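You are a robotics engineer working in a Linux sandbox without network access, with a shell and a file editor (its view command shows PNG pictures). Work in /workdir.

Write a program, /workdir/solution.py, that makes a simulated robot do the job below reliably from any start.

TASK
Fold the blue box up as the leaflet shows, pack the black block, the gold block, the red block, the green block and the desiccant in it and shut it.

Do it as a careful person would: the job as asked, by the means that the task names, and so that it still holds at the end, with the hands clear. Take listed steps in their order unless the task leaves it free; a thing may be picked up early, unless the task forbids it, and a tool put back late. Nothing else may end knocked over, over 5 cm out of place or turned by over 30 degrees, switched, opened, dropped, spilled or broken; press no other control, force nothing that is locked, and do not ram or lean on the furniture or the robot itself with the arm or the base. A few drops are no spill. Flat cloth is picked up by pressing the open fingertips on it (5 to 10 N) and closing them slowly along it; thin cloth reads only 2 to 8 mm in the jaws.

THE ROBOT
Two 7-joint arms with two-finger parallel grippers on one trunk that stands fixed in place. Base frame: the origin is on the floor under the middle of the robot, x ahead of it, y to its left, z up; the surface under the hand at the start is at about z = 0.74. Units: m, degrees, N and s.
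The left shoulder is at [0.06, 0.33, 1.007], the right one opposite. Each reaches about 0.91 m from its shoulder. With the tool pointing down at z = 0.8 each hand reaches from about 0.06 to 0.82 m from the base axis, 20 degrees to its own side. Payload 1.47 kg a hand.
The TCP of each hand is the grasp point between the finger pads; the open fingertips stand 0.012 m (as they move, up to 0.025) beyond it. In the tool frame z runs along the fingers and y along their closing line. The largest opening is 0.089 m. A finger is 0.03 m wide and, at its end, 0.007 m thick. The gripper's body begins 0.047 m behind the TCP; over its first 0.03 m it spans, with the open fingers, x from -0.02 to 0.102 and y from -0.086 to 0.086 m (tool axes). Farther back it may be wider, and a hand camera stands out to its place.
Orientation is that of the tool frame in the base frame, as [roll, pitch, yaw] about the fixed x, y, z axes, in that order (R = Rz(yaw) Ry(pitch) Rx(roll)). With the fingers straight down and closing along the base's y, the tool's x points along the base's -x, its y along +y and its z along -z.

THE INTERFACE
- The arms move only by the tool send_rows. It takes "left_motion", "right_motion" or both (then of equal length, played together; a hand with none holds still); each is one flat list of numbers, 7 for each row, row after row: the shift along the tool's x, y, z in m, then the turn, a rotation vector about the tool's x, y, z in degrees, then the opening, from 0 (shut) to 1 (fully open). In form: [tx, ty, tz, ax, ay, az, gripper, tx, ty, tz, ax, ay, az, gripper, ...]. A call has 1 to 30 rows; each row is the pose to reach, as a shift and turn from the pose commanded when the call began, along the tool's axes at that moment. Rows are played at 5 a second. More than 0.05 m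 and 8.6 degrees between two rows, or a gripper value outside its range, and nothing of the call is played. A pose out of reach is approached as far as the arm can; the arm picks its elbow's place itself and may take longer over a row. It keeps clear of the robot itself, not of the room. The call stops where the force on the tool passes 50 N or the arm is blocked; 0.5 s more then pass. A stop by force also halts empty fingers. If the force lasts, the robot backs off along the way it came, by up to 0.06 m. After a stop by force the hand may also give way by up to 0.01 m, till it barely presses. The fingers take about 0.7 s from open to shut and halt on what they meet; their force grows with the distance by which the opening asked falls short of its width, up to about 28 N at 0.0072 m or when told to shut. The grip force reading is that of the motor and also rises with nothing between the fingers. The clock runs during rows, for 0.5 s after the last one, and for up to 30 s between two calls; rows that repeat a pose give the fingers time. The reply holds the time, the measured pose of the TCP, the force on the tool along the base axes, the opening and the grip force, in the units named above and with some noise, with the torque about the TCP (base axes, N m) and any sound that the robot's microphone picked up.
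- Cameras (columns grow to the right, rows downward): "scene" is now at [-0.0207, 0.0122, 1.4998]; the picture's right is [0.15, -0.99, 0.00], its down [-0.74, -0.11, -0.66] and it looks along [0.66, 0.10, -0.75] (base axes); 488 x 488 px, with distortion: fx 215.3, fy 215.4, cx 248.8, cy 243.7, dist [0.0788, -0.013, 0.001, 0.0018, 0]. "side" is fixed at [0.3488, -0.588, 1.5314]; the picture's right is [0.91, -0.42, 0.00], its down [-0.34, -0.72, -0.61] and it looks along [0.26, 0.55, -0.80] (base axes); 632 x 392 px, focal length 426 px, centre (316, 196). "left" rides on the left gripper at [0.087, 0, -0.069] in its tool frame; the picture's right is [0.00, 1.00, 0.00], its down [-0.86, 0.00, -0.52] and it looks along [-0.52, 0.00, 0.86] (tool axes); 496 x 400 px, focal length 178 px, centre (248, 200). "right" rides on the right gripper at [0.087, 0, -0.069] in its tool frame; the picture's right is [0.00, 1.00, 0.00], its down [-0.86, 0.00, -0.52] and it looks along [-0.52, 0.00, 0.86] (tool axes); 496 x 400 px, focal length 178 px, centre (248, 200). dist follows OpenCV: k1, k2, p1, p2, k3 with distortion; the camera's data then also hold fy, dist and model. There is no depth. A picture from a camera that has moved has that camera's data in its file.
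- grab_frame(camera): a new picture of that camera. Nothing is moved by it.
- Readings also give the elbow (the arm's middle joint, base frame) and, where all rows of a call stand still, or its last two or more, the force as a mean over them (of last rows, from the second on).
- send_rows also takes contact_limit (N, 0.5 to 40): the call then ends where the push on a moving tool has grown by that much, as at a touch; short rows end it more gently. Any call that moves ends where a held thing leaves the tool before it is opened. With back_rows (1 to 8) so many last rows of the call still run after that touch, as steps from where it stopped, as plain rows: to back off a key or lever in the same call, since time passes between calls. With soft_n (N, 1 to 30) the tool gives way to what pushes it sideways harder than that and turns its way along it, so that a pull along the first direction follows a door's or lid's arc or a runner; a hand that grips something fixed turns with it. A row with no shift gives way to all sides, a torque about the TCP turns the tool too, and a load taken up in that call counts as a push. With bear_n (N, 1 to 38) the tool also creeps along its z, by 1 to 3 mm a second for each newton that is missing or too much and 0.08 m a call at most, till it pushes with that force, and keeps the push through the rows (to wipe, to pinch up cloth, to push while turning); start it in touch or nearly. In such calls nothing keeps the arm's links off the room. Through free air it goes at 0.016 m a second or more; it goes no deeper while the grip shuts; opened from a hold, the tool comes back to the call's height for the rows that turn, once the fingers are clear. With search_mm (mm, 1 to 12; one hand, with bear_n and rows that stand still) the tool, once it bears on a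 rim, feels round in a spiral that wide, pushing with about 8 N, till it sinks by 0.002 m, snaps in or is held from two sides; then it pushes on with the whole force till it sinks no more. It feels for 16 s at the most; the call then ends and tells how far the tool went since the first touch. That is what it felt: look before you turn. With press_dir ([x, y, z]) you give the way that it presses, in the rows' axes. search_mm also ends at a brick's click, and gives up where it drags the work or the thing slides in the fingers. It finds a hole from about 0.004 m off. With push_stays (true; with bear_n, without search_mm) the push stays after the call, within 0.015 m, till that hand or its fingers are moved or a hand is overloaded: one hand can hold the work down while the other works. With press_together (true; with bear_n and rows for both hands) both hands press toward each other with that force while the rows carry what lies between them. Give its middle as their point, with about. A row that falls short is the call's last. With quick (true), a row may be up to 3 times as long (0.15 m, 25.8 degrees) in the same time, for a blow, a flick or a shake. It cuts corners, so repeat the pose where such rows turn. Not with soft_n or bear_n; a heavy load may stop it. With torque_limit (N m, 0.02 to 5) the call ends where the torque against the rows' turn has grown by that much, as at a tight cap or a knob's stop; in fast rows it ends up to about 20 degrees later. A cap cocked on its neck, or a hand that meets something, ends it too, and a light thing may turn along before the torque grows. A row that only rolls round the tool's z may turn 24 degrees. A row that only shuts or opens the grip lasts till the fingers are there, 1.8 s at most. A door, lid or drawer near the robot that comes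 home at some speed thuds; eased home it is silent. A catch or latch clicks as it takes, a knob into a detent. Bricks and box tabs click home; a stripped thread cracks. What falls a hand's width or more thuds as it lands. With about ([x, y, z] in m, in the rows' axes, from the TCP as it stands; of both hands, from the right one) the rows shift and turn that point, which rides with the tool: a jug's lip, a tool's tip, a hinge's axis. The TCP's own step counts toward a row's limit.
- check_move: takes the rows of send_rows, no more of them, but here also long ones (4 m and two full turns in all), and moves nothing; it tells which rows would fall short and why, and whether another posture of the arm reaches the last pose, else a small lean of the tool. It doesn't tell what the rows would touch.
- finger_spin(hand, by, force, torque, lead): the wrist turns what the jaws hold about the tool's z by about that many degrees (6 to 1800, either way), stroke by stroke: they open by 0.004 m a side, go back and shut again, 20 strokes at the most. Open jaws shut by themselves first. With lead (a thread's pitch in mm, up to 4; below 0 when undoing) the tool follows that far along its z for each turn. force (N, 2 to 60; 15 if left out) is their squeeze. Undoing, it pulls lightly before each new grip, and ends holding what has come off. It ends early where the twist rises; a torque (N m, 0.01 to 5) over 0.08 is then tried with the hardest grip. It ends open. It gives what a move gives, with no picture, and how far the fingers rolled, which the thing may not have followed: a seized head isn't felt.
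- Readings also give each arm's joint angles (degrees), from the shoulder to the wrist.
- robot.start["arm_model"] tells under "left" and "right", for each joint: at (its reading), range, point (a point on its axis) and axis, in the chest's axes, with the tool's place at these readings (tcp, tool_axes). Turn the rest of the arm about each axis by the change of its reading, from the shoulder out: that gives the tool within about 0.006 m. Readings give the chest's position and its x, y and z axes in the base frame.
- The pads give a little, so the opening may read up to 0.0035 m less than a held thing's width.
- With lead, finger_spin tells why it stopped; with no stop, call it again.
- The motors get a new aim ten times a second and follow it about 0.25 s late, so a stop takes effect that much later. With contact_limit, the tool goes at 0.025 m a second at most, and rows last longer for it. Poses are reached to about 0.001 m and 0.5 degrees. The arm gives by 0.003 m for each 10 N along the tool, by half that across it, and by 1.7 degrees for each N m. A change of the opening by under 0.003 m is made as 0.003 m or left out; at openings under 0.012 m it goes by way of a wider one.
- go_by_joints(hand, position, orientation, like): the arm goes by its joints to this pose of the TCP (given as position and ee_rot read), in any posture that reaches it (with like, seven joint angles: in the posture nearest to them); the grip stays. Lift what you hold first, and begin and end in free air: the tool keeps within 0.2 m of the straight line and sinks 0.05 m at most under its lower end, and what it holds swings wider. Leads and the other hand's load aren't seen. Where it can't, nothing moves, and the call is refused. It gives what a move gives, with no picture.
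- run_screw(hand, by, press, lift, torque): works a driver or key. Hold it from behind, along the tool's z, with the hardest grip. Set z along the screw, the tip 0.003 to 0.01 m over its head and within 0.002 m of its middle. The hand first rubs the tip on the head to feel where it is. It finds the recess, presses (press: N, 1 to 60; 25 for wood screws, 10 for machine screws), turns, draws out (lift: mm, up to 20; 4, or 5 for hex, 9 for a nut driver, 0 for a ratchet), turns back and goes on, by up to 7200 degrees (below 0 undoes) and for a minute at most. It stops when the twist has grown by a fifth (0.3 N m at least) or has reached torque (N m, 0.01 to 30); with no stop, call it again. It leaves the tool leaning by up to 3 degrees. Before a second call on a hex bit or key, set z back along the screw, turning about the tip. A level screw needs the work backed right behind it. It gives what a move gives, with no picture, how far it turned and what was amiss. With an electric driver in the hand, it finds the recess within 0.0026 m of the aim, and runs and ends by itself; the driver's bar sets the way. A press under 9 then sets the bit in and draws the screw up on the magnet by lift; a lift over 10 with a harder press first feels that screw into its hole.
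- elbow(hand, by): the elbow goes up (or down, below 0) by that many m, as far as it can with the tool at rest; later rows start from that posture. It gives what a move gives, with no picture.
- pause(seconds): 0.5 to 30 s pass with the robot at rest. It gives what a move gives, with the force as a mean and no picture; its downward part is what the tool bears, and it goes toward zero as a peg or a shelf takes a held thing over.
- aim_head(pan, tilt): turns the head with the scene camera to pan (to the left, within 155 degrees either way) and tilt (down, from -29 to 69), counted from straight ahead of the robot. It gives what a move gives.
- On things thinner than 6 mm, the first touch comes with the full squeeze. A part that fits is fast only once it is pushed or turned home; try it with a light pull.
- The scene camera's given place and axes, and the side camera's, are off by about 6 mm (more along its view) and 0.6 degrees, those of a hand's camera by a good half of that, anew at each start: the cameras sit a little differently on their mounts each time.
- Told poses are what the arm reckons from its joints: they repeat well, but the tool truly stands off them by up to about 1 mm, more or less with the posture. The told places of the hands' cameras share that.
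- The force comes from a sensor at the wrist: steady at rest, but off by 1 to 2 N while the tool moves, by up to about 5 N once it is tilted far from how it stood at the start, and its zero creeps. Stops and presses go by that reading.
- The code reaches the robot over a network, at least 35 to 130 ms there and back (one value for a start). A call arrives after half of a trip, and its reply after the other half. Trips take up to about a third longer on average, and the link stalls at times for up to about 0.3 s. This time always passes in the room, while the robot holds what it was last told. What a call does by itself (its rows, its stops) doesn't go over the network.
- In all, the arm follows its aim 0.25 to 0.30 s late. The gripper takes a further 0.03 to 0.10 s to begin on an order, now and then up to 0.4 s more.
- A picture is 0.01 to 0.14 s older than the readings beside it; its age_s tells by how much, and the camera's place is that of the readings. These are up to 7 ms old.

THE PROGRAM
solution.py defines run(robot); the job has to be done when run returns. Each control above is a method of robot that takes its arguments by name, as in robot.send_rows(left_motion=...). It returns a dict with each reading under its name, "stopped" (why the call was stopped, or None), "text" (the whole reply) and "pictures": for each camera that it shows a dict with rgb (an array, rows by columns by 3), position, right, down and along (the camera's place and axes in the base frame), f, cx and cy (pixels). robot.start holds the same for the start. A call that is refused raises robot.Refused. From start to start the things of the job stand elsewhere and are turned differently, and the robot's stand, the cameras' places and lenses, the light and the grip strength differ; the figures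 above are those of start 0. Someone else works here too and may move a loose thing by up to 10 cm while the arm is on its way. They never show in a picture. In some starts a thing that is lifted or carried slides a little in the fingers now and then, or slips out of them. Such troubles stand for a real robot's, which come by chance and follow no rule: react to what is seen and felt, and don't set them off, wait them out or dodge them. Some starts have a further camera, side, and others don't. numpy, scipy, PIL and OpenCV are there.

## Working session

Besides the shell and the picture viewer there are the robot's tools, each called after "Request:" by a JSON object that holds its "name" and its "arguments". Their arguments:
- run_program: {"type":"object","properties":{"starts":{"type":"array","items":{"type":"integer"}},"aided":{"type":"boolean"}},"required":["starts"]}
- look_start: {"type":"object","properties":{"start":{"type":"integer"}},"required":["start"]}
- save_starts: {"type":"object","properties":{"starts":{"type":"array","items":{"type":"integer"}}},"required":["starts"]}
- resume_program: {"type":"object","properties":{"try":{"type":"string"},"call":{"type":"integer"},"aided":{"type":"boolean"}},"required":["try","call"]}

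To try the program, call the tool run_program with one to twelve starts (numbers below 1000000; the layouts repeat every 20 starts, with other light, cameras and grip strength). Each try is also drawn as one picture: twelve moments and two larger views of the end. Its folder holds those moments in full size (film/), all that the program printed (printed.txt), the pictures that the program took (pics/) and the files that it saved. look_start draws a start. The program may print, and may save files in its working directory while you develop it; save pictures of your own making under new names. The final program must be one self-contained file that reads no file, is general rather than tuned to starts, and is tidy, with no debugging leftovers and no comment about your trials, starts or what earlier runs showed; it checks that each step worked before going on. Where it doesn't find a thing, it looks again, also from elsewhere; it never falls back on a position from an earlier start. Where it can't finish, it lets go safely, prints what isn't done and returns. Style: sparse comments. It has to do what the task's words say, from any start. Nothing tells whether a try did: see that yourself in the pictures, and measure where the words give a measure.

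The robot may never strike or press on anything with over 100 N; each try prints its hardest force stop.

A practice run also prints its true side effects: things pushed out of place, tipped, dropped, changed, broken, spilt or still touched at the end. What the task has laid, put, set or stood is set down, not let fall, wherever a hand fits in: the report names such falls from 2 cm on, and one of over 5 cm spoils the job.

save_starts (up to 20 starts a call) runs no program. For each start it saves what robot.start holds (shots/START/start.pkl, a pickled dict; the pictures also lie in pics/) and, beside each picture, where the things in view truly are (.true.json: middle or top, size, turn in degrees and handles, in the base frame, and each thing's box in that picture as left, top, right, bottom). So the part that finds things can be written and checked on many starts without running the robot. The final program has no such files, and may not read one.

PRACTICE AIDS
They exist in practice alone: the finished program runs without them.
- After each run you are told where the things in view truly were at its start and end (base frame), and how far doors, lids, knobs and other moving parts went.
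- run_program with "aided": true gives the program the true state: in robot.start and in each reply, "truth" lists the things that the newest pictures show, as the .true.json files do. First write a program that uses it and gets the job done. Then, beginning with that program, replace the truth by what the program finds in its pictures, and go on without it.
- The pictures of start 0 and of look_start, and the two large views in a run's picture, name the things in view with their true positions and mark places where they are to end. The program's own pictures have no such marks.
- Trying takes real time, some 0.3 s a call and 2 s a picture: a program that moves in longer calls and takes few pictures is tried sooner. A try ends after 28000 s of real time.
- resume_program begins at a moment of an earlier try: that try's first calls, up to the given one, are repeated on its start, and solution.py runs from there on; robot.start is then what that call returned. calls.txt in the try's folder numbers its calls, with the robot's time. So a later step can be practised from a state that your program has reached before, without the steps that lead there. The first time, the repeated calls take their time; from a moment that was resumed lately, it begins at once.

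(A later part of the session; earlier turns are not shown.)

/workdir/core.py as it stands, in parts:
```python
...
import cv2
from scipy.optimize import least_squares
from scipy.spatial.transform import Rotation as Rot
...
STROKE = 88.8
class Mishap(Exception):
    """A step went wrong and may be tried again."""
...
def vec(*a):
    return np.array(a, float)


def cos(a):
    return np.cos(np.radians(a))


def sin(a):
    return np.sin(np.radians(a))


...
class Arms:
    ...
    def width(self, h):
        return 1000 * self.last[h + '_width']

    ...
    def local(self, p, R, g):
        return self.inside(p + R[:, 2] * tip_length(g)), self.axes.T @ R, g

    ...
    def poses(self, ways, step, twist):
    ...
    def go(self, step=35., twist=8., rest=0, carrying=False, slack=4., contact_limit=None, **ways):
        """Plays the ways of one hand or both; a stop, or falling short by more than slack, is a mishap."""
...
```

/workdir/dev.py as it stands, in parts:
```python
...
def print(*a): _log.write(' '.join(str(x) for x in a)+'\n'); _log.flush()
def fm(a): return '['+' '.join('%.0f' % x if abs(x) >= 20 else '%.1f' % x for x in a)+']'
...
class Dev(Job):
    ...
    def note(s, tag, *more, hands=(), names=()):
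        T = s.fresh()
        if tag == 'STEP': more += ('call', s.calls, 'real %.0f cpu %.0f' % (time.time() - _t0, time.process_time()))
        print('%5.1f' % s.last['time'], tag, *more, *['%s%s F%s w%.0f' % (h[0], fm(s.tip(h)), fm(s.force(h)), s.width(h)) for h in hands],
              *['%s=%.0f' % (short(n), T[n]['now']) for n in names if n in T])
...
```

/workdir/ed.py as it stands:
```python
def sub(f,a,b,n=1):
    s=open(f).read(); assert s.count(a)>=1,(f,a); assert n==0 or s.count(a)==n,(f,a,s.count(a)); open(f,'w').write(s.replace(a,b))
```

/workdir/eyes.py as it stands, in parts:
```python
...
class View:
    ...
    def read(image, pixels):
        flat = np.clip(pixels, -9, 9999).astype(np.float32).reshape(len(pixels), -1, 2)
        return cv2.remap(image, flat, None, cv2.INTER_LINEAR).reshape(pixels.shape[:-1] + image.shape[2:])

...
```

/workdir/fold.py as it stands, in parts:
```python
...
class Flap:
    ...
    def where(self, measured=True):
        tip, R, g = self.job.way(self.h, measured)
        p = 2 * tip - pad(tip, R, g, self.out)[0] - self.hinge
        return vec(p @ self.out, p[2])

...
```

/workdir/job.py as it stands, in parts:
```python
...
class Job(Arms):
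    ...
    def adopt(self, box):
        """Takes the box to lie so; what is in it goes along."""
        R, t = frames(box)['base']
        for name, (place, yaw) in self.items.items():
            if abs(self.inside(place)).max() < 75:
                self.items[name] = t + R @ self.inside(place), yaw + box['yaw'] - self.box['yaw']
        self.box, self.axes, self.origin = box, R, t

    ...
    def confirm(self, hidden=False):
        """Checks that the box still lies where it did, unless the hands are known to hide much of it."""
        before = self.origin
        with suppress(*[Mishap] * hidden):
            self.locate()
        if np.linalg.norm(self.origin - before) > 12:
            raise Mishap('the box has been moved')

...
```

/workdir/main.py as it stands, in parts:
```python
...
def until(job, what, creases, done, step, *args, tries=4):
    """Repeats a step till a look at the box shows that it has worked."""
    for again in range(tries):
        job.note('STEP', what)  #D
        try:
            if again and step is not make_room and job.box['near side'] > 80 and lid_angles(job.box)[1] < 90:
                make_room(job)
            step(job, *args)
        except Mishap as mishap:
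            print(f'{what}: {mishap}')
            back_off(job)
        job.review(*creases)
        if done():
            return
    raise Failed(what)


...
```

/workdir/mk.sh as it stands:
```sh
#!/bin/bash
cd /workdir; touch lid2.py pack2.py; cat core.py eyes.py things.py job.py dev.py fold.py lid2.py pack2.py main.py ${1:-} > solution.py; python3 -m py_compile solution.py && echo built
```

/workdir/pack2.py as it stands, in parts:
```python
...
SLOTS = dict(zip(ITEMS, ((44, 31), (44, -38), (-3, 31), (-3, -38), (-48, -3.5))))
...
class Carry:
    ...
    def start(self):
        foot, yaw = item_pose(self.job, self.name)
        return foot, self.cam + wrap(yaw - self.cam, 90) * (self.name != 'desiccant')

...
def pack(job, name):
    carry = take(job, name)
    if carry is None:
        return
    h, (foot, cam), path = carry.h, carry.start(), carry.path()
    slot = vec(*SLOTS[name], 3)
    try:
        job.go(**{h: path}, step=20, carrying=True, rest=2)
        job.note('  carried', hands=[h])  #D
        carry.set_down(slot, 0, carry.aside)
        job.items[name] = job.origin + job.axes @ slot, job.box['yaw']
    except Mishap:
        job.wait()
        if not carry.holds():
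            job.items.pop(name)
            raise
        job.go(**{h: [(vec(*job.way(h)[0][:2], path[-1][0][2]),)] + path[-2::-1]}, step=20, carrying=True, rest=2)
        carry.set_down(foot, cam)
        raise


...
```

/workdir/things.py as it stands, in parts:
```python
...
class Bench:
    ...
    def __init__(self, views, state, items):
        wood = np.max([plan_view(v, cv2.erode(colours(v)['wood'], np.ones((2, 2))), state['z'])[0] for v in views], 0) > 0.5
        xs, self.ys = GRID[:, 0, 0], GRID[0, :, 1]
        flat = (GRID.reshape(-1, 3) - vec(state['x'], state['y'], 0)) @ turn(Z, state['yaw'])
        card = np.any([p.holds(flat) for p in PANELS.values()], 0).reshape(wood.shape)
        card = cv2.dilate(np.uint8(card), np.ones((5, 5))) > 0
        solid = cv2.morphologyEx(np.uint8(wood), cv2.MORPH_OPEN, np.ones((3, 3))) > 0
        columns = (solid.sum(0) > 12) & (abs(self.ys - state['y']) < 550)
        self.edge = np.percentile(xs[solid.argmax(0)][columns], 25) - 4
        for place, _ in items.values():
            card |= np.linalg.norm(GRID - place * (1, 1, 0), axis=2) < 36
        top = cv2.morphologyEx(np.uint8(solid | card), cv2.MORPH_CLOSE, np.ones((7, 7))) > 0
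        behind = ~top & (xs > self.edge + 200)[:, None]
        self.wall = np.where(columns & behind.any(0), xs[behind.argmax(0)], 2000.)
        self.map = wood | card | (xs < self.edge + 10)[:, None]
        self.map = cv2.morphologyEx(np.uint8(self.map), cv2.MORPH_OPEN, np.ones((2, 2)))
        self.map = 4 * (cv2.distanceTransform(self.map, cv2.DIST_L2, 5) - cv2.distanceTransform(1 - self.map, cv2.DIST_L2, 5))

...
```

View /workdir/v/a.png

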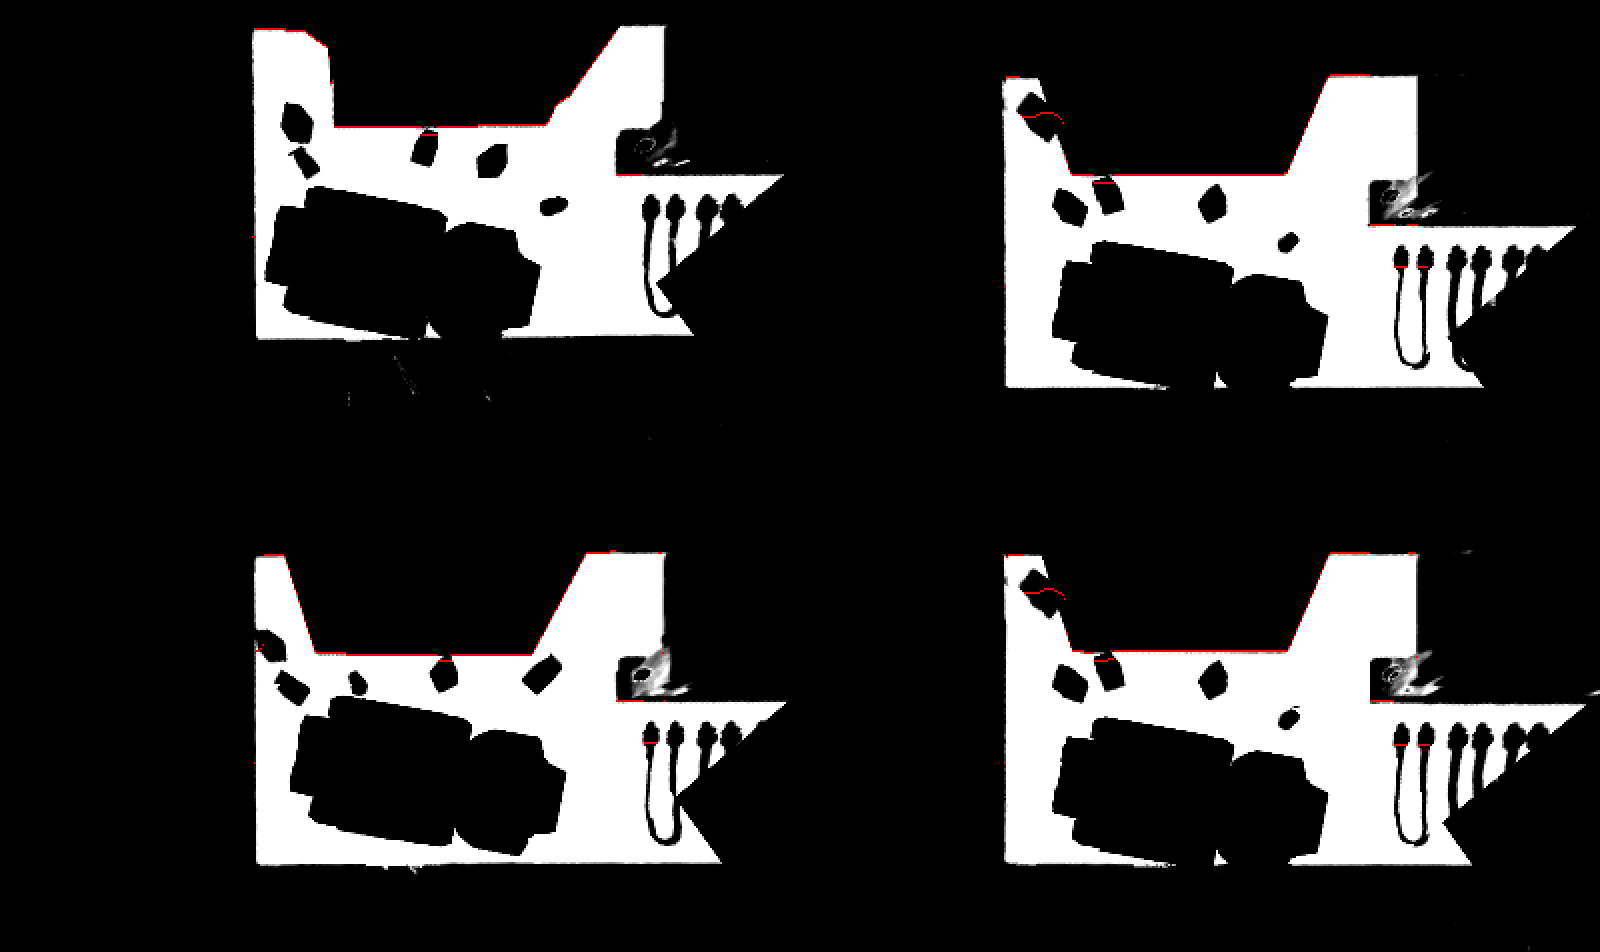

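```bash
cd /workdir && python3 - <<'E'
from ed import sub
sub('things.py', "self.wall = np.where(columns & behind.any(0), xs[behind.argmax(0)], 2000.)", "self.wall = median_filter(np.where(columns & behind.any(0), xs[behind.argmax(0)], 2000.), 5)")
sub('core.py', "from scipy.optimize import", "from scipy.ndimage import median_filter\nfrom scipy.optimize import")
sub('pack2.py', """    slot = vec(*SLOTS[name], 3)
    try:
        job.go(**{h: path}, step=20, carrying=True, rest=2)
        job.note('  carried', hands=[h])  #D
        carry.set_down""", """    slot, box = vec(*SLOTS[name], 3), job.box
    try:
        job.slip(h, path)  #D
        job.go(**{h: path}, step=20, carrying=True, rest=2)
        job.note('  carried', hands=[h])  #D
        try:
            job.confirm(hidden=True)
        finally:
            job.adopt(box)
        carry.set_down""")
sub('main.py', """        job.note('STEP', what)  #D
""", """        job.note('STEP', what)  #D
        job.fault(what, again, args)  #D
""")
s=open('dev.py').read()
s+='''
    def slip(s, h, path): pass
    def fault(s, what, again, args): pass
'''
open('dev.py','w').write(s)
open('faults.py','w').write('''

class Faulty(Dev):
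    def __init__(s, robot):
        super().__init__(robot); s.rng = np.random.default_rng(int(1e4 * sum(abs(x) for x in robot.start['left_position'] + robot.start['right_position'])) + SEED); s.slipped = set()
    def away(s):
        a = s.rng.uniform(0, 360); return s.rng.uniform(30, 100) * vec(cos(a), sin(a), 0)
    def fault(s, what, again, args):
        s.item = args[0] if 'packing' in what else None
        if again: return
        if s.rng.random() < PBOX:
            d, yaw = s.away(), s.rng.uniform(-20, 20); print('FAULT box', fm(d), '%.0f' % yaw)
            s.adopt({**s.box, 'x': s.box['x'] + d[0], 'y': s.box['y'] + d[1], 'yaw': s.box['yaw'] + yaw})
        elif s.item in s.items and s.rng.random() < PITEM:
            d = s.away(); d[0] = -abs(d[0]) * 0.3; print('FAULT item', fm(d))
            s.items[s.item] = s.items[s.item][0] + d, s.items[s.item][1] + s.rng.uniform(-40, 40)
    def slip(s, h, path):
        if s.item in s.slipped or s.rng.random() > PSLIP: return
        s.slipped.add(s.item)
        P = s.poses({h: path}, 10, 8)[h]; k = s.rng.integers(2, len(P))
        s.go(**{h: [s.local(*p) for p in P[:k]]}, step=20)
        s.go(**{h: (None, None, (s.width(h) + 8) / STROKE)}, rest=2)
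        s.note('FAULT slip', hands=[h])
        s.go(**{h: (None, None, 0.)}, rest=2)
        raise Mishap('the held thing left the tool')
Dev = Faulty
SEED, PBOX, PITEM, PSLIP = 0, 0.12, 0.4, 0.4
''')
E
./mk.sh faults.py
```

```text
built
```

Request:
{"name": "run_program", "arguments": {"starts": [0,1,3,6,7,8,12,14,15,16,18,19], "aided": true}}

```text
start 0: the program ran to its end; ended at 1292 s after 916 calls; force stops 0; side effects: desiccant was let fall 4 cm into its place; picture: runs/061_start0/film.png
truly, at the start (base frame, m): blue box middle [0.521, -0.017, 0.741], turned 147.0 degrees; black block middle [0.739, 0.1, 0.758], turned -96.0 degrees; blue box inside top [0.52, -0.019, 0.743], turned 147.0 degrees; gold block middle [0.771, 0.278, 0.758], turned -31.0 degrees; red block middle [0.743, 0.029, 0.758], turned -79.0 degrees; green block middle [0.738, -0.087, 0.758], turned -122.0 degrees; desiccant middle [0.691, -0.18, 0.754], turned 65.0 degrees; blue box right front ear middle [0.494, 0.135, 0.741], turned to -0.0 degrees (shut 90.0, open 0.0); blue box inner wall middle [0.612, 0.122, 0.741], turned to -0.0 degrees (shut 90.0, open 0.0); blue box wall top middle [0.597, 0.099, 0.741], turned to -0.0 degrees (shut 90.0, open 0.0); blue box front wall middle [0.582, 0.076, 0.741], turned to -0.0 degrees (shut 90.0, open 0.0); blue box lid middle [0.403, -0.199, 0.741], turned to -0.0 degrees (shut 90.0, open 0.0); blue box back wall middle [0.46, -0.111, 0.741], turned to -0.0 degrees (shut 90.0, open 0.0); blue box left lid wing middle [0.481, -0.255, 0.741], turned to 0.0 degrees (shut 90.0, open 0.0); blue box right lid wing middle [0.32, -0.15, 0.741], turned to 0.0 degrees (shut 90.0, open 0.0); blue box lid flap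 middle [0.347, -0.284, 0.741], turned to 0.0 degrees (shut 90.0, open 0.0)
truly, at the end (base frame, m): blue box middle [0.52, -0.033, 0.741], turned -180.0 degrees; black block middle [0.562, -0.001, 0.761], turned -90.0 degrees; blue box inside top [0.52, -0.035, 0.743], turned -180.0 degrees; gold block middle [0.562, -0.072, 0.761], turned 1.0 degrees; red block middle [0.519, -0.002, 0.761], turned -90.0 degrees; green block middle [0.517, -0.072, 0.761], turned 180.0 degrees; desiccant middle [0.712, -0.149, 0.758], turned 55.0 degrees; blue box wall top middle [0.52, 0.051, 0.79], turned to 93.2 degrees (shut 90.0, open 0.0); blue box front wall middle [0.52, 0.054, 0.766], turned to 89.4 degrees (shut 90.0, open 0.0); blue box inner wall middle [0.52, 0.047, 0.766], turned to 86.0 degrees (shut 90.0, open 0.0); blue box left front ear middle [0.573, 0.05, 0.766], turned to 89.6 degrees (shut 90.0, open 0.0); blue box lid flap middle [0.52, -0.329, 0.784], turned to 86.4 degrees (shut 90.0, open 0.0); blue box lid middle [0.52, -0.25, 0.754], turned to 4.2 degrees (shut 90.0, open 0.0); blue box right lid wing middle [0.429, -0.251, 0.767], turned to 40.1 degrees (shut 90.0, open 0.0); blue box left lid wing middle [0.612, -0.251, 0.767], turned to 39.9 degrees (shut 90.0, open 0.0); blue box right back ear middle [0.466, -0.117, 0.766], turned to 88.7 degrees (shut 90.0, open 0.0)
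truly, parts that move: blue box right front ear turns from 90 (shut) to 0 (open) degrees: -0 at the start, -34.8 to 143.3 on the way, 89.6 at the end; blue box inner wall turns from 90 (shut) to 0 (open) degrees: -0 at the start, -9.3 to 108.8 on the way, 86 at the end; blue box wall top turns from 90 (shut) to 0 (open) degrees: -0 at the start, -0 to 97.4 on the way, 93.2 at the end; blue box front wall turns from 90 (shut) to 0 (open) degrees: -0 at the start, -0.1 to 90.6 on the way, 89.4 at the end; blue box lid turns from 90 (shut) to 0 (open) degrees: -0 at the start, -0.3 to 15.3 on the way, 4.2 at the end; blue box back wall turns from 90 (shut) to 0 (open) degrees: -0 at the start, -0 to 2.9 on the way, 2.9 at the end; blue box left lid wing turns from 90 (shut) to 0 (open) degrees: 0 at the start, 0 to 79.9 on the way, 39.9 at the end; blue box right lid wing turns from 90 (shut) to 0 (open) degrees: 0 at the start, -0.1 to 79.4 on the way, 40.1 at the end

start 1: the program ran to its end; ended at 1094 s after 668 calls; force stops 0; side effects: none; picture: runs/061_start1/film.png
truly, at the start (base frame, m): blue box middle [0.372, 0.158, 0.741], turned 178.0 degrees; black block middle [0.627, 0.39, 0.758], turned -79.0 degrees; blue box inside top [0.372, 0.156, 0.743], turned 178.0 degrees; gold block middle [0.587, 0.058, 0.758], turned -169.0 degrees; red block middle [0.538, 0.341, 0.758], turned -128.0 degrees; green block middle [0.584, -0.019, 0.758], turned -177.0 degrees; desiccant middle [0.578, -0.096, 0.754], turned -42.0 degrees; blue box inner wall middle [0.378, 0.324, 0.741], turned to 0.0 degrees (shut 90.0, open 0.0); blue box left lid wing middle [0.46, -0.066, 0.741], turned to 0.0 degrees (shut 90.0, open 0.0); folded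 orange shirt middle [0.425, 0.638, 0.769], turned -89.0 degrees; blue box wall top middle [0.377, 0.297, 0.741], turned to -0.0 degrees (shut 90.0, open 0.0); blue box left front ear middle [0.482, 0.266, 0.741], turned to -0.0 degrees (shut 90.0, open 0.0); blue box lid middle [0.365, -0.06, 0.741], turned to 0.0 degrees (shut 90.0, open 0.0); blue box front wall middle [0.376, 0.269, 0.741], turned to -0.0 degrees (shut 90.0, open 0.0); folded orange shirt middle [0.432, 0.641, 0.749], turned -91.0 degrees; blue box left back ear middle [0.474, 0.043, 0.741], turned to 0.0 degrees (shut 90.0, open 0.0)
truly, at the end (base frame, m): blue box middle [0.411, 0.156, 0.741], turned 179.0 degrees; black block middle [0.451, 0.185, 0.761], turned -91.0 degrees; blue box inside top [0.411, 0.154, 0.743], turned 179.0 degrees; gold block middle [0.452, 0.116, 0.761], turned 179.0 degrees; red block middle [0.406, 0.186, 0.761], turned -90.0 degrees; green block middle [0.408, 0.121, 0.761], turned -180.0 degrees; desiccant middle [0.362, 0.152, 0.757], turned -42.0 degrees; blue box wall top middle [0.412, 0.239, 0.791], turned to 90.2 degrees (shut 90.0, open 0.0); blue box front wall middle [0.412, 0.242, 0.766], turned to 89.4 degrees (shut 90.0, open 0.0); blue box lid flap middle [0.412, 0.232, 0.768], turned to 90.0 degrees (shut 90.0, open 0.0); blue box inner wall middle [0.412, 0.235, 0.766], turned to 88.9 degrees (shut 90.0, open 0.0); blue box left front ear middle [0.464, 0.238, 0.766], turned to 89.6 degrees (shut 90.0, open 0.0); blue box right front ear middle [0.359, 0.24, 0.766], turned to 89.6 degrees (shut 90.0, open 0.0); blue box lid middle [0.411, 0.151, 0.789], turned to 90.4 degrees (shut 90.0, open 0.0); blue box back wall middle [0.41, 0.069, 0.766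], turned to 90.6 degrees (shut 90.0, open 0.0); blue box left back ear middle [0.464, 0.073, 0.766], turned to 91.6 degrees (shut 90.0, open 0.0)
truly, parts that move: blue box inner wall turns from 90 (shut) to 0 (open) degrees: 0 at the start, -9 to 108.4 on the way, 88.9 at the end; blue box left lid wing turns from 90 (shut) to 0 (open) degrees: 0 at the start, -0.4 to 94.2 on the way, 87.7 at the end; blue box wall top turns from 90 (shut) to 0 (open) degrees: -0 at the start, -0 to 96.8 on the way, 90.2 at the end; blue box left front ear turns from 90 (shut) to 0 (open) degrees: -0 at the start, -44.3 to 143.1 on the way, 89.6 at the end; blue box lid turns from 90 (shut) to 0 (open) degrees: 0 at the start, -0.3 to 90.4 on the way, 90.4 at the end; blue box front wall turns from 90 (shut) to 0 (open) degrees: -0 at the start, -0.1 to 90.2 on the way, 89.4 at the end; blue box left back ear turns from 90 (shut) to 0 (open) degrees: 0 at the start, -44.3 to 163.3 on the way, 91.6 at the end; blue box lid flap turns from 90 (shut) to 0 (open) degrees: 0 at the start, -4.8 to 151.5 on the way, 90 at the end

start 3: the program ran to its end; ended at 987 s after 631 calls; force stops 0; side effects: green block was let fall 3 cm into its place; picture: runs/061_start3/film.png
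truly, at the start (base frame, m): blue box middle [0.41, 0.049, 0.741], turned 157.0 degrees; black block middle [0.599, 0.31, 0.758], turned -54.0 degrees; blue box inside top [0.41, 0.047, 0.743], turned 157.0 degrees; gold block middle [0.586, 0.229, 0.758], turned 139.0 degrees; red block middle [0.638, -0.222, 0.758], turned 139.0 degrees; green block middle [0.593, -0.06, 0.758], turned -89.0 degrees; desiccant middle [0.583, 0.004, 0.754], turned -74.0 degrees; blue box left lid wing middle [0.412, -0.192, 0.741], turned to 0.0 degrees (shut 90.0, open 0.0); blue box left back ear middle [0.464, -0.095, 0.741], turned to 0.0 degrees (shut 90.0, open 0.0); blue box lid middle [0.325, -0.151, 0.741], turned to 0.0 degrees (shut 90.0, open 0.0); blue box back wall middle [0.367, -0.054, 0.741], turned to -0.0 degrees (shut 90.0, open 0.0); blue box left side middle [0.508, 0.007, 0.741], turned to 0.0 degrees (shut 90.0, open 0.0); blue box lid flap middle [0.285, -0.244, 0.741], turned to 0.0 degrees (shut 90.0, open 0.0); blue box right lid wing middle [0.235, -0.116, 0.741], turned to 0.0 degrees (shut 90.0, open 0.0); blue box right front ear middle [0.357, 0.194, 0.741], turned to -0.0 degrees (shut 90.0, open 0.0); blue box right back ear middle [0.269, -0.012, 0.741], turned to 0.0 degrees (shut 90.0, open 0.0)
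truly, at the end (base frame, m): blue box middle [0.397, 0.056, 0.741], turned -180.0 degrees; black block middle [0.439, 0.086, 0.761], turned -90.0 degrees; blue box inside top [0.397, 0.055, 0.743], turned -180.0 degrees; gold block middle [0.438, 0.017, 0.761], turned 90.0 degrees; red block middle [0.394, 0.085, 0.761], turned 90.0 degrees; green block middle [0.389, 0.015, 0.764], turned 97.0 degrees; desiccant middle [0.347, 0.051, 0.757], turned -75.0 degrees; blue box wall top middle [0.397, 0.14, 0.79], turned to 93.6 degrees (shut 90.0, open 0.0); blue box front wall middle [0.397, 0.143, 0.766], turned to 89.4 degrees (shut 90.0, open 0.0); blue box lid flap middle [0.397, 0.133, 0.768], turned to 90.1 degrees (shut 90.0, open 0.0); blue box inner wall middle [0.397, 0.136, 0.766], turned to 85.5 degrees (shut 90.0, open 0.0); blue box left front ear middle [0.449, 0.14, 0.766], turned to 89.6 degrees (shut 90.0, open 0.0); blue box right front ear middle [0.345, 0.14, 0.766], turned to 89.6 degrees (shut 90.0, open 0.0); blue box lid middle [0.397, 0.052, 0.789], turned to 90.2 degrees (shut 90.0, open 0.0); blue box back wall middle [0.397, -0.03, 0.766], turned to 90.5 degrees (shut 90.0, open 0.0); blue box right back ear middle [0.343, -0.026, 0.766], turned to 91.9 degrees (shut 90.0, open 0.0)
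truly, parts that move: blue box left lid wing turns from 90 (shut) to 0 (open) degrees: 0 at the start, -0.2 to 92.8 on the way, 87.8 at the end; blue box left back ear turns from 90 (shut) to 0 (open) degrees: 0 at the start, -38.6 to 163.1 on the way, 91.5 at the end; blue box lid turns from 90 (shut) to 0 (open) degrees: 0 at the start, -0.3 to 90.2 on the way, 90.2 at the end; blue box back wall turns from 90 (shut) to 0 (open) degrees: -0 at the start, -0 to 90.6 on the way, 90.5 at the end; blue box left side turns from 90 (shut) to 0 (open) degrees: 0 at the start, 0 to 149.5 on the way, 89.7 at the end; blue box lid flap turns from 90 (shut) to 0 (open) degrees: 0 at the start, -5.3 to 151.2 on the way, 90.1 at the end; blue box right lid wing turns from 90 (shut) to 0 (open) degrees: 0 at the start, 0 to 97.1 on the way, 87.8 at the end; blue box right front ear turns from 90 (shut) to 0 (open) degrees: -0 at the start, -38.9 to 142.5 on the way, 89.6 at the end

start 6: the program ran to its end; ended at 1048 s after 679 calls; force stops 0; side effects: none; picture: runs/061_start6/film.png
truly, at the start (base frame, m): blue box middle [0.506, -0.086, 0.741], turned 176.0 degrees; black block middle [0.696, 0.237, 0.758], turned 26.0 degrees; blue box inside top [0.506, -0.088, 0.743], turned 176.0 degrees; gold block middle [0.676, 0.106, 0.758], turned -85.0 degrees; red block middle [0.69, -0.049, 0.758], turned -86.0 degrees; green block middle [0.673, -0.13, 0.758], turned 65.0 degrees; desiccant middle [0.663, -0.277, 0.754], turned 104.0 degrees; blue box right back ear middle [0.393, -0.19, 0.741], turned to 0.0 degrees (shut 90.0, open 0.0); folded orange shirt middle [0.525, 0.538, 0.769], turned -89.0 degrees; blue box right lid wing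 middle [0.396, -0.3, 0.741], turned to 0.0 degrees (shut 90.0, open 0.0); blue box back wall middle [0.499, -0.197, 0.741], turned to -0.0 degrees (shut 90.0, open 0.0); folded orange shirt middle [0.532, 0.541, 0.749], turned -91.0 degrees; blue box lid middle [0.492, -0.303, 0.741], turned to 0.0 degrees (shut 90.0, open 0.0); blue box right side middle [0.401, -0.079, 0.741], turned to 0.0 degrees (shut 90.0, open 0.0); blue box lid flap middle [0.485, -0.404, 0.741], turned to 0.0 degrees (shut 90.0, open 0.0); blue box left back ear middle [0.605, -0.204, 0.741], turned to 0.0 degrees (shut 90.0, open 0.0)
truly, at the end (base frame, m): blue box middle [0.48, -0.08, 0.741], turned 179.0 degrees; blue box inside top [0.48, -0.082, 0.743], turned 179.0 degrees; gold block middle [0.523, -0.118, 0.761], turned -90.0 degrees; red block middle [0.477, -0.05, 0.761], turned -91.0 degrees; green block middle [0.478, -0.119, 0.761], turned -1.0 degrees; desiccant middle [0.432, -0.084, 0.757], turned 104.0 degrees; blue box wall top middle [0.481, 0.003, 0.79], turned to 93.5 degrees (shut 90.0, open 0.0); blue box front wall middle [0.481, 0.006, 0.766], turned to 89.4 degrees (shut 90.0, open 0.0); blue box lid flap middle [0.481, -0.004, 0.768], turned to 89.8 degrees (shut 90.0, open 0.0); blue box inner wall middle [0.481, -0.001, 0.766], turned to 85.6 degrees (shut 90.0, open 0.0); blue box left front ear middle [0.534, 0.002, 0.766], turned to 89.6 degrees (shut 90.0, open 0.0); blue box lid middle [0.48, -0.085, 0.789], turned to 90.5 degrees (shut 90.0, open 0.0); blue box back wall middle [0.479, -0.167, 0.766], turned to 90.5 degrees (shut 90.0, open 0.0); blue box right back ear middle [0.425, -0.162, 0.766], turned to 91.1 degrees (shut 90.0, open 0.0); blue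 box left back ear middle [0.534, -0.162, 0.766], turned to 94.3 degrees (shut 90.0, open 0.0); blue box left lid wing middle [0.558, -0.083, 0.77], turned to 87.8 degrees (shut 90.0, open 0.0)
truly, parts that move: blue box right back ear turns from 90 (shut) to 0 (open) degrees: 0 at the start, -40.8 to 159.1 on the way, 91.1 at the end; blue box right lid wing turns from 90 (shut) to 0 (open) degrees: 0 at the start, 0 to 99.6 on the way, 87.8 at the end; blue box back wall turns from 90 (shut) to 0 (open) degrees: -0 at the start, -0 to 90.5 on the way, 90.5 at the end; blue box lid turns from 90 (shut) to 0 (open) degrees: 0 at the start, -0.3 to 90.5 on the way, 90.5 at the end; blue box right side turns from 90 (shut) to 0 (open) degrees: 0 at the start, 0 to 149.8 on the way, 89.7 at the end; blue box lid flap turns from 90 (shut) to 0 (open) degrees: 0 at the start, -4.6 to 151.6 on the way, 89.8 at the end; blue box left back ear turns from 90 (shut) to 0 (open) degrees: 0 at the start, -62.1 to 166.1 on the way, 94.3 at the end; blue box left lid wing turns from 90 (shut) to 0 (open) degrees: 0 at the start, -0.3 to 92.3 on the way, 87.8 at the end

start 7: the program ran to its end; ended at 953 s after 633 calls; force stops 0; side effects: none; picture: runs/061_start7/film.png
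truly, at the start (base frame, m): blue box middle [0.43, -0.003, 0.741], turned 159.0 degrees; black block middle [0.58, 0.226, 0.758], turned -164.0 degrees; blue box inside top [0.43, -0.005, 0.743], turned 159.0 degrees; gold block middle [0.632, 0.047, 0.758], turned -86.0 degrees; red block middle [0.635, 0.152, 0.758], turned 140.0 degrees; green block middle [0.645, -0.073, 0.758], turned -29.0 degrees; desiccant middle [0.599, -0.242, 0.754], turned 32.0 degrees; blue box left back ear middle [0.491, -0.144, 0.741], turned to 0.0 degrees (shut 90.0, open 0.0); blue box left lid wing middle [0.443, -0.243, 0.741], turned to 0.0 degrees (shut 90.0, open 0.0); blue box back wall middle [0.391, -0.107, 0.741], turned to -0.0 degrees (shut 90.0, open 0.0); blue box lid middle [0.354, -0.206, 0.741], turned to 0.0 degrees (shut 90.0, open 0.0); blue box left side middle [0.53, -0.04, 0.741], turned to 0.0 degrees (shut 90.0, open 0.0); blue box right lid wing middle [0.263, -0.176, 0.741], turned to 0.0 degrees (shut 90.0, open 0.0); blue box lid flap middle [0.318, -0.301, 0.741], turned to 0.0 degrees (shut 90.0, open 0.0); blue box right front ear middle [0.37, 0.14, 0.741], turned to -0.0 degrees (shut 90.0, open 0.0); blue box right back ear middle [0.292, -0.069, 0.741], turned to 0.0 degrees (shut 90.0, open 0.0)
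truly, at the end (base frame, m): blue box middle [0.424, -0.003, 0.741], turned -180.0 degrees; black block middle [0.468, 0.028, 0.764], turned -179.0 degrees; blue box inside top [0.424, -0.004, 0.743], turned -180.0 degrees; gold block middle [0.466, -0.04, 0.761], turned -89.0 degrees; red block middle [0.418, 0.028, 0.761], turned -180.0 degrees; green block middle [0.422, -0.041, 0.761], turned 90.0 degrees; blue box wall top middle [0.423, 0.081, 0.791], turned to 89.2 degrees (shut 90.0, open 0.0); blue box front wall middle [0.423, 0.084, 0.766], turned to 89.4 degrees (shut 90.0, open 0.0); blue box inner wall middle [0.423, 0.077, 0.766], turned to 90.0 degrees (shut 90.0, open 0.0); blue box lid flap middle [0.423, 0.074, 0.766], turned to 89.7 degrees (shut 90.0, open 0.0); blue box left front ear middle [0.476, 0.081, 0.766], turned to 89.6 degrees (shut 90.0, open 0.0); blue box right front ear middle [0.371, 0.081, 0.766], turned to 89.6 degrees (shut 90.0, open 0.0); blue box lid middle [0.424, -0.007, 0.788], turned to 90.9 degrees (shut 90.0, open 0.0); blue box back wall middle [0.424, -0.089, 0.766], turned to 90.6 degrees (shut 90.0, open 0.0); blue box left back ear middle [0.478, -0.084, 0.766], turned to 93.5 degrees (shut 90.0, open 0.0); blue box right back ear middle [0.37, -0.085, 0.766], turned to 92.2 degrees (shut 90.0, open 0.0)
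truly, parts that move: blue box left back ear turns from 90 (shut) to 0 (open) degrees: 0 at the start, -52.4 to 165.2 on the way, 93.5 at the end; blue box left lid wing turns from 90 (shut) to 0 (open) degrees: 0 at the start, 0 to 96.9 on the way, 87.8 at the end; blue box back wall turns from 90 (shut) to 0 (open) degrees: -0 at the start, -0 to 90.6 on the way, 90.6 at the end; blue box lid turns from 90 (shut) to 0 (open) degrees: 0 at the start, -0.3 to 90.9 on the way, 90.9 at the end; blue box left side turns from 90 (shut) to 0 (open) degrees: 0 at the start, 0 to 153.2 on the way, 89.8 at the end; blue box right lid wing turns from 90 (shut) to 0 (open) degrees: 0 at the start, 0 to 92.6 on the way, 87.8 at the end; blue box lid flap turns from 90 (shut) to 0 (open) degrees: 0 at the start, -5.1 to 154.9 on the way, 89.7 at the end; blue box right front ear turns from 90 (shut) to 0 (open) degrees: -0 at the start, -27.1 to 140.8 on the way, 89.6 at the end

start 8: the program ran to its end; ended at 1047 s after 690 calls; force stops 0; side effects: none; picture: runs/061_start8/film.png
truly, at the start (base frame, m): blue box middle [0.415, 0.079, 0.741], turned 176.0 degrees; black block middle [0.72, 0.317, 0.758], turned -64.0 degrees; blue box inside top [0.415, 0.077, 0.743], turned 176.0 degrees; gold block middle [0.627, 0.192, 0.758], turned -97.0 degrees; red block middle [0.629, -0.072, 0.758], turned -167.0 degrees; green block middle [0.634, 0.087, 0.758], turned 10.0 degrees; desiccant middle [0.578, -0.148, 0.754], turned 82.0 degrees; blue box inner wall middle [0.428, 0.245, 0.741], turned to 0.0 degrees (shut 90.0, open 0.0); blue box wall top middle [0.426, 0.218, 0.741], turned to -0.0 degrees (shut 90.0, open 0.0); blue box front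 wall middle [0.424, 0.19, 0.741], turned to -0.0 degrees (shut 90.0, open 0.0); blue box left front ear middle [0.53, 0.183, 0.741], turned to -0.0 degrees (shut 90.0, open 0.0); blue box lid middle [0.399, -0.138, 0.741], turned to 0.0 degrees (shut 90.0, open 0.0); blue box left lid wing middle [0.494, -0.148, 0.741], turned to 0.0 degrees (shut 90.0, open 0.0); blue box lid flap middle [0.391, -0.239, 0.741], turned to 0.0 degrees (shut 90.0, open 0.0); blue box right front ear middle [0.318, 0.199, 0.741], turned to -0.0 degrees (shut 90.0, open 0.0); blue box back wall middle [0.407, -0.032, 0.741], turned to -0.0 degrees (shut 90.0, open 0.0)
truly, at the end (base frame, m): blue box middle [0.409, 0.043, 0.741], turned -179.0 degrees; black block middle [0.452, 0.074, 0.761], turned 1.0 degrees; blue box inside top [0.409, 0.042, 0.743], turned -179.0 degrees; gold block middle [0.454, 0.005, 0.761], turned -89.0 degrees; red block middle [0.409, 0.073, 0.764], turned -80.0 degrees; green block middle [0.407, 0.004, 0.761], turned 91.0 degrees; desiccant middle [0.361, 0.039, 0.757], turned 82.0 degrees; blue box wall top middle [0.408, 0.127, 0.79], turned to 93.4 degrees (shut 90.0, open 0.0); blue box lid flap middle [0.408, 0.12, 0.769], turned to 90.4 degrees (shut 90.0, open 0.0); blue box front wall middle [0.408, 0.13, 0.766], turned to 89.4 degrees (shut 90.0, open 0.0); blue box inner wall middle [0.408, 0.123, 0.766], turned to 85.8 degrees (shut 90.0, open 0.0); blue box left front ear middle [0.46, 0.127, 0.766], turned to 89.6 degrees (shut 90.0, open 0.0); blue box right front ear middle [0.355, 0.126, 0.766], turned to 89.6 degrees (shut 90.0, open 0.0); blue box lid middle [0.409, 0.039, 0.79], turned to 89.9 degrees (shut 90.0, open 0.0); blue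 box back wall middle [0.41, -0.043, 0.766], turned to 90.5 degrees (shut 90.0, open 0.0); blue box right back ear middle [0.356, -0.04, 0.766], turned to 91.4 degrees (shut 90.0, open 0.0)
truly, parts that move: blue box inner wall turns from 90 (shut) to 0 (open) degrees: 0 at the start, -8.9 to 108.3 on the way, 85.8 at the end; blue box wall top turns from 90 (shut) to 0 (open) degrees: -0 at the start, -0 to 97.3 on the way, 93.4 at the end; blue box front wall turns from 90 (shut) to 0 (open) degrees: -0 at the start, -0.1 to 90.6 on the way, 89.4 at the end; blue box left front ear turns from 90 (shut) to 0 (open) degrees: -0 at the start, -34.5 to 141.2 on the way, 89.6 at the end; blue box lid turns from 90 (shut) to 0 (open) degrees: 0 at the start, -0.3 to 89.9 on the way, 89.9 at the end; blue box left lid wing turns from 90 (shut) to 0 (open) degrees: 0 at the start, -0.1 to 95.4 on the way, 87.8 at the end; blue box lid flap turns from 90 (shut) to 0 (open) degrees: 0 at the start, -4.7 to 150.6 on the way, 90.4 at the end; blue box right front ear turns from 90 (shut) to 0 (open) degrees: -0 at the start, -43 to 144.3 on the way, 89.6 at the end

start 12: the program ran to its end; ended at 1063 s after 664 calls; force stops 0; side effects: none; picture: runs/061_start12/film.png
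truly, at the start (base frame, m): blue box middle [0.525, 0.058, 0.741], turned 175.0 degrees; black block middle [0.732, 0.325, 0.758], turned 167.0 degrees; blue box inside top [0.525, 0.057, 0.743], turned 175.0 degrees; gold block middle [0.73, 0.235, 0.758], turned -101.0 degrees; red block middle [0.747, 0.068, 0.758], turned -102.0 degrees; green block middle [0.732, -0.123, 0.758], turned 12.0 degrees; desiccant middle [0.752, -0.053, 0.754], turned -65.0 degrees; blue box right lid wing middle [0.41, -0.153, 0.741], turned to 0.0 degrees (shut 90.0, open 0.0); blue box lid middle [0.506, -0.158, 0.741], turned to 0.0 degrees (shut 90.0, open 0.0); blue box right back ear middle [0.409, -0.043, 0.741], turned to 0.0 degrees (shut 90.0, open 0.0); blue box back wall middle [0.515, -0.053, 0.741], turned to -0.0 degrees (shut 90.0, open 0.0); blue box lid flap middle [0.497, -0.259, 0.741], turned to 0.0 degrees (shut 90.0, open 0.0); blue box left lid wing middle [0.601, -0.17, 0.741], turned to 0.0 degrees (shut 90.0, open 0.0); blue box right front ear middle [0.429, 0.18, 0.741], turned to -0.0 degrees (shut 90.0, open 0.0); blue box left back ear middle [0.621, -0.061, 0.741], turned to 0.0 degrees (shut 90.0, open 0.0); blue box right side middle [0.419, 0.068, 0.741], turned to 0.0 degrees (shut 90.0, open 0.0)
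truly, at the end (base frame, m): blue box middle [0.5, 0.026, 0.741], turned 179.0 degrees; black block middle [0.534, 0.055, 0.761], turned -174.0 degrees; blue box inside top [0.5, 0.024, 0.743], turned 179.0 degrees; gold block middle [0.54, -0.014, 0.761], turned -91.0 degrees; red block middle [0.561, 0.068, 0.796], turned -89.0 degrees; green block middle [0.733, -0.122, 0.758], turned 14.0 degrees; desiccant middle [0.752, -0.053, 0.754], turned -65.0 degrees; blue box wall top middle [0.501, 0.109, 0.79], turned to 92.6 degrees (shut 90.0, open 0.0); blue box front wall middle [0.501, 0.113, 0.766], turned to 89.4 degrees (shut 90.0, open 0.0); blue box inner wall middle [0.501, 0.106, 0.766], turned to 86.5 degrees (shut 90.0, open 0.0); blue box left front ear middle [0.554, 0.109, 0.766], turned to 89.6 degrees (shut 90.0, open 0.0); blue box right front ear middle [0.449, 0.11, 0.766], turned to 89.6 degrees (shut 90.0, open 0.0); blue box lid flap middle [0.498, -0.27, 0.781], turned to 87.3 degrees (shut 90.0, open 0.0); blue box lid middle [0.498, -0.191, 0.752], turned to 3.9 degrees (shut 90.0, open 0.0); blue box right lid wing middle [0.407, -0.192, 0.765], turned to 40.4 degrees (shut 90.0, open 0.0); blue box left lid wing middle [0.59, -0.193, 0.765], turned to 41.6 degrees (shut 90.0, open 0.0)
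truly, parts that move: blue box right lid wing turns from 90 (shut) to 0 (open) degrees: 0 at the start, 0 to 79.5 on the way, 40.4 at the end; blue box lid turns from 90 (shut) to 0 (open) degrees: 0 at the start, -0.2 to 14.8 on the way, 3.9 at the end; blue box right back ear turns from 90 (shut) to 0 (open) degrees: 0 at the start, -32.8 to 161.7 on the way, 92.2 at the end; blue box back wall turns from 90 (shut) to 0 (open) degrees: -0 at the start, -0.1 to 79.2 on the way, 2.3 at the end; blue box lid flap turns from 90 (shut) to 0 (open) degrees: 0 at the start, -4.5 to 150.8 on the way, 87.3 at the end; blue box left lid wing turns from 90 (shut) to 0 (open) degrees: 0 at the start, -0.5 to 79.3 on the way, 41.6 at the end; blue box right front ear turns from 90 (shut) to 0 (open) degrees: -0 at the start, -32.8 to 146.9 on the way, 89.6 at the end; blue box left back ear turns from 90 (shut) to 0 (open) degrees: 0 at the start, -39.3 to 163.3 on the way, 91.5 at the end

start 14: the program ran to its end; ended at 973 s after 624 calls; force stops 0; side effects: none; picture: runs/061_start14/film.png
truly, at the start (base frame, m): blue box middle [0.507, 0.053, 0.741], turned 166.0 degrees; black block middle [0.773, 0.323, 0.758], turned -58.0 degrees; blue box inside top [0.507, 0.052, 0.743], turned 166.0 degrees; gold block middle [0.696, 0.101, 0.758], turned -85.0 degrees; red block middle [0.708, 0.022, 0.758], turned 89.0 degrees; green block middle [0.708, -0.211, 0.758], turned -100.0 degrees; desiccant middle [0.668, -0.081, 0.754], turned 163.0 degrees; blue box lid middle [0.453, -0.157, 0.741], turned to 0.0 degrees (shut 90.0, open 0.0); blue box right lid wing middle [0.359, -0.137, 0.741], turned to 0.0 degrees (shut 90.0, open 0.0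); blue box lid flap middle [0.428, -0.256, 0.741], turned to 0.0 degrees (shut 90.0, open 0.0); blue box back wall middle [0.48, -0.055, 0.741], turned to -0.0 degrees (shut 90.0, open 0.0); blue box left lid wing middle [0.546, -0.184, 0.741], turned to 0.0 degrees (shut 90.0, open 0.0); blue box right front ear middle [0.432, 0.188, 0.741], turned to -0.0 degrees (shut 90.0, open 0.0); blue box right back ear middle [0.377, -0.028, 0.741], turned to 0.0 degrees (shut 90.0, open 0.0); blue box right side middle [0.404, 0.079, 0.741], turned to 0.0 degrees (shut 90.0, open 0.0); blue box front wall middle [0.534, 0.161, 0.741], turned to -0.0 degrees (shut 90.0, open 0.0)
truly, at the end (base frame, m): blue box middle [0.475, 0.045, 0.741], turned -174.0 degrees; black block middle [0.512, 0.078, 0.761], turned -84.0 degrees; blue box inside top [0.475, 0.043, 0.743], turned -174.0 degrees; gold block middle [0.52, 0.009, 0.761], turned -84.0 degrees; red block middle [0.466, 0.073, 0.761], turned 96.0 degrees; green block middle [0.476, 0.005, 0.761], turned -84.0 degrees; desiccant middle [0.428, 0.036, 0.757], turned 163.0 degrees; blue box wall top middle [0.466, 0.128, 0.79], turned to 92.3 degrees (shut 90.0, open 0.0); blue box front wall middle [0.466, 0.131, 0.766], turned to 89.4 degrees (shut 90.0, open 0.0); blue box inner wall middle [0.466, 0.124, 0.766], turned to 86.9 degrees (shut 90.0, open 0.0); blue box lid flap middle [0.467, 0.121, 0.767], turned to 89.5 degrees (shut 90.0, open 0.0); blue box left front ear middle [0.518, 0.133, 0.766], turned to 89.6 degrees (shut 90.0, open 0.0); blue box right front ear middle [0.414, 0.122, 0.766], turned to 89.6 degrees (shut 90.0, open 0.0); blue box lid middle [0.475, 0.04, 0.789], turned to 90.8 degrees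 (shut 90.0, open 0.0); blue box back wall middle [0.484, -0.041, 0.766], turned to 90.6 degrees (shut 90.0, open 0.0); blue box right back ear middle [0.43, -0.042, 0.766], turned to 93.0 degrees (shut 90.0, open 0.0)
truly, parts that move: blue box lid turns from 90 (shut) to 0 (open) degrees: 0 at the start, -0.3 to 90.8 on the way, 90.8 at the end; blue box right lid wing turns from 90 (shut) to 0 (open) degrees: 0 at the start, 0 to 93.8 on the way, 87.8 at the end; blue box lid flap turns from 90 (shut) to 0 (open) degrees: 0 at the start, -5.2 to 149.5 on the way, 89.5 at the end; blue box back wall turns from 90 (shut) to 0 (open) degrees: -0 at the start, -0 to 90.6 on the way, 90.6 at the end; blue box left lid wing turns from 90 (shut) to 0 (open) degrees: 0 at the start, 0 to 95.8 on the way, 87.9 at the end; blue box right front ear turns from 90 (shut) to 0 (open) degrees: -0 at the start, -26.6 to 141.8 on the way, 89.6 at the end; blue box right back ear turns from 90 (shut) to 0 (open) degrees: 0 at the start, -26.6 to 163.3 on the way, 93 at the end; blue box right side turns from 90 (shut) to 0 (open) degrees: 0 at the start, 0 to 145.8 on the way, 89.4 at the end

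start 15: the program ran to its end; ended at 1068 s after 673 calls; force stops 0; side effects: ar green line a was pushed out of place; ar green line was pushed out of place; picture: runs/061_start15/film.png
truly, at the start (base frame, m): blue box middle [0.582, 0.046, 0.741], turned 172.0 degrees; black block middle [0.802, 0.33, 0.758], turned -122.0 degrees; blue box inside top [0.581, 0.044, 0.743], turned 172.0 degrees; gold block middle [0.803, 0.139, 0.758], turned -97.0 degrees; red block middle [0.771, 0.008, 0.758], turned -98.0 degrees; green block middle [0.77, -0.065, 0.758], turned -113.0 degrees; desiccant middle [0.722, -0.139, 0.754], turned -119.0 degrees; blue box right lid wing middle [0.457, -0.159, 0.741], turned to 0.0 degrees (shut 90.0, open 0.0); blue box right front ear middle [0.492, 0.172, 0.741], turned to -0.0 degrees (shut 90.0, open 0.0); blue box right side middle [0.476, 0.061, 0.741], turned to 0.0 degrees (shut 90.0, open 0.0); blue box right back ear middle [0.462, -0.049, 0.741], turned to 0.0 degrees (shut 90.0, open 0.0); blue box lid middle [0.552, -0.169, 0.741], turned to 0.0 degrees (shut 90.0, open 0.0); blue box lid flap middle [0.538, -0.27, 0.741], turned to 0.0 degrees (shut 90.0, open 0.0); blue box front wall middle [0.597, 0.156, 0.741], turned to -0.0 degrees (shut 90.0, open 0.0); blue box back wall middle [0.567, -0.064, 0.741], turned to -0.0 degrees (shut 90.0, open 0.0); blue box wall top middle [0.601, 0.184, 0.741], turned to -0.0 degrees (shut 90.0, open 0.0)
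truly, at the end (base frame, m): blue box middle [0.528, -0.035, 0.741], turned -180.0 degrees; black block middle [0.572, -0.004, 0.761], turned -90.0 degrees; blue box inside top [0.528, -0.037, 0.743], turned -180.0 degrees; gold block middle [0.573, -0.073, 0.761], turned -90.0 degrees; red block middle [0.529, -0.004, 0.764], turned -90.0 degrees; green block middle [0.525, -0.073, 0.761], turned -90.0 degrees; desiccant middle [0.479, -0.039, 0.757], turned -119.0 degrees; blue box wall top middle [0.528, 0.049, 0.79], turned to 92.4 degrees (shut 90.0, open 0.0); blue box front wall middle [0.528, 0.052, 0.766], turned to 89.4 degrees (shut 90.0, open 0.0); blue box inner wall middle [0.528, 0.045, 0.766], turned to 86.8 degrees (shut 90.0, open 0.0); blue box lid flap middle [0.528, 0.04, 0.767], turned to 93.3 degrees (shut 90.0, open 0.0); blue box right front ear middle [0.476, 0.048, 0.766], turned to 89.6 degrees (shut 90.0, open 0.0); blue box left front ear middle [0.58, 0.048, 0.766], turned to 89.6 degrees (shut 90.0, open 0.0); blue box lid middle [0.528, -0.039, 0.789], turned to 90.7 degrees (shut 90.0, open 0.0); blue box back wall middle [0.528, -0.121, 0.766], turned to 90.6 degrees (shut 90.0, open 0.0); blue box right back ear middle [0.474, -0.117, 0.766], turned to 92.5 degrees (shut 90.0, open 0.0)
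truly, parts that move: blue box right lid wing turns from 90 (shut) to 0 (open) degrees: 0 at the start, -1.4 to 93 on the way, 87.8 at the end; blue box right front ear turns from 90 (shut) to 0 (open) degrees: -0 at the start, -47.7 to 142.2 on the way, 89.6 at the end; blue box right side turns from 90 (shut) to 0 (open) degrees: 0 at the start, 0 to 151.6 on the way, 89.8 at the end; blue box right back ear turns from 90 (shut) to 0 (open) degrees: 0 at the start, -47.7 to 162.4 on the way, 92.5 at the end; blue box lid turns from 90 (shut) to 0 (open) degrees: 0 at the start, -3.2 to 90.7 on the way, 90.7 at the end; blue box lid flap turns from 90 (shut) to 0 (open) degrees: 0 at the start, -4.3 to 161.2 on the way, 93.3 at the end; blue box front wall turns from 90 (shut) to 0 (open) degrees: -0 at the start, -0.1 to 90.6 on the way, 89.4 at the end; blue box back wall turns from 90 (shut) to 0 (open) degrees: -0 at the start, -0 to 90.6 on the way, 90.6 at the end

start 16: the program ran to its end; ended at 780 s after 510 calls; force stops 0; side effects: sb box lid is still touched; sb box right side is still touched; sb box flap is still touched; picture: runs/061_start16/film.png
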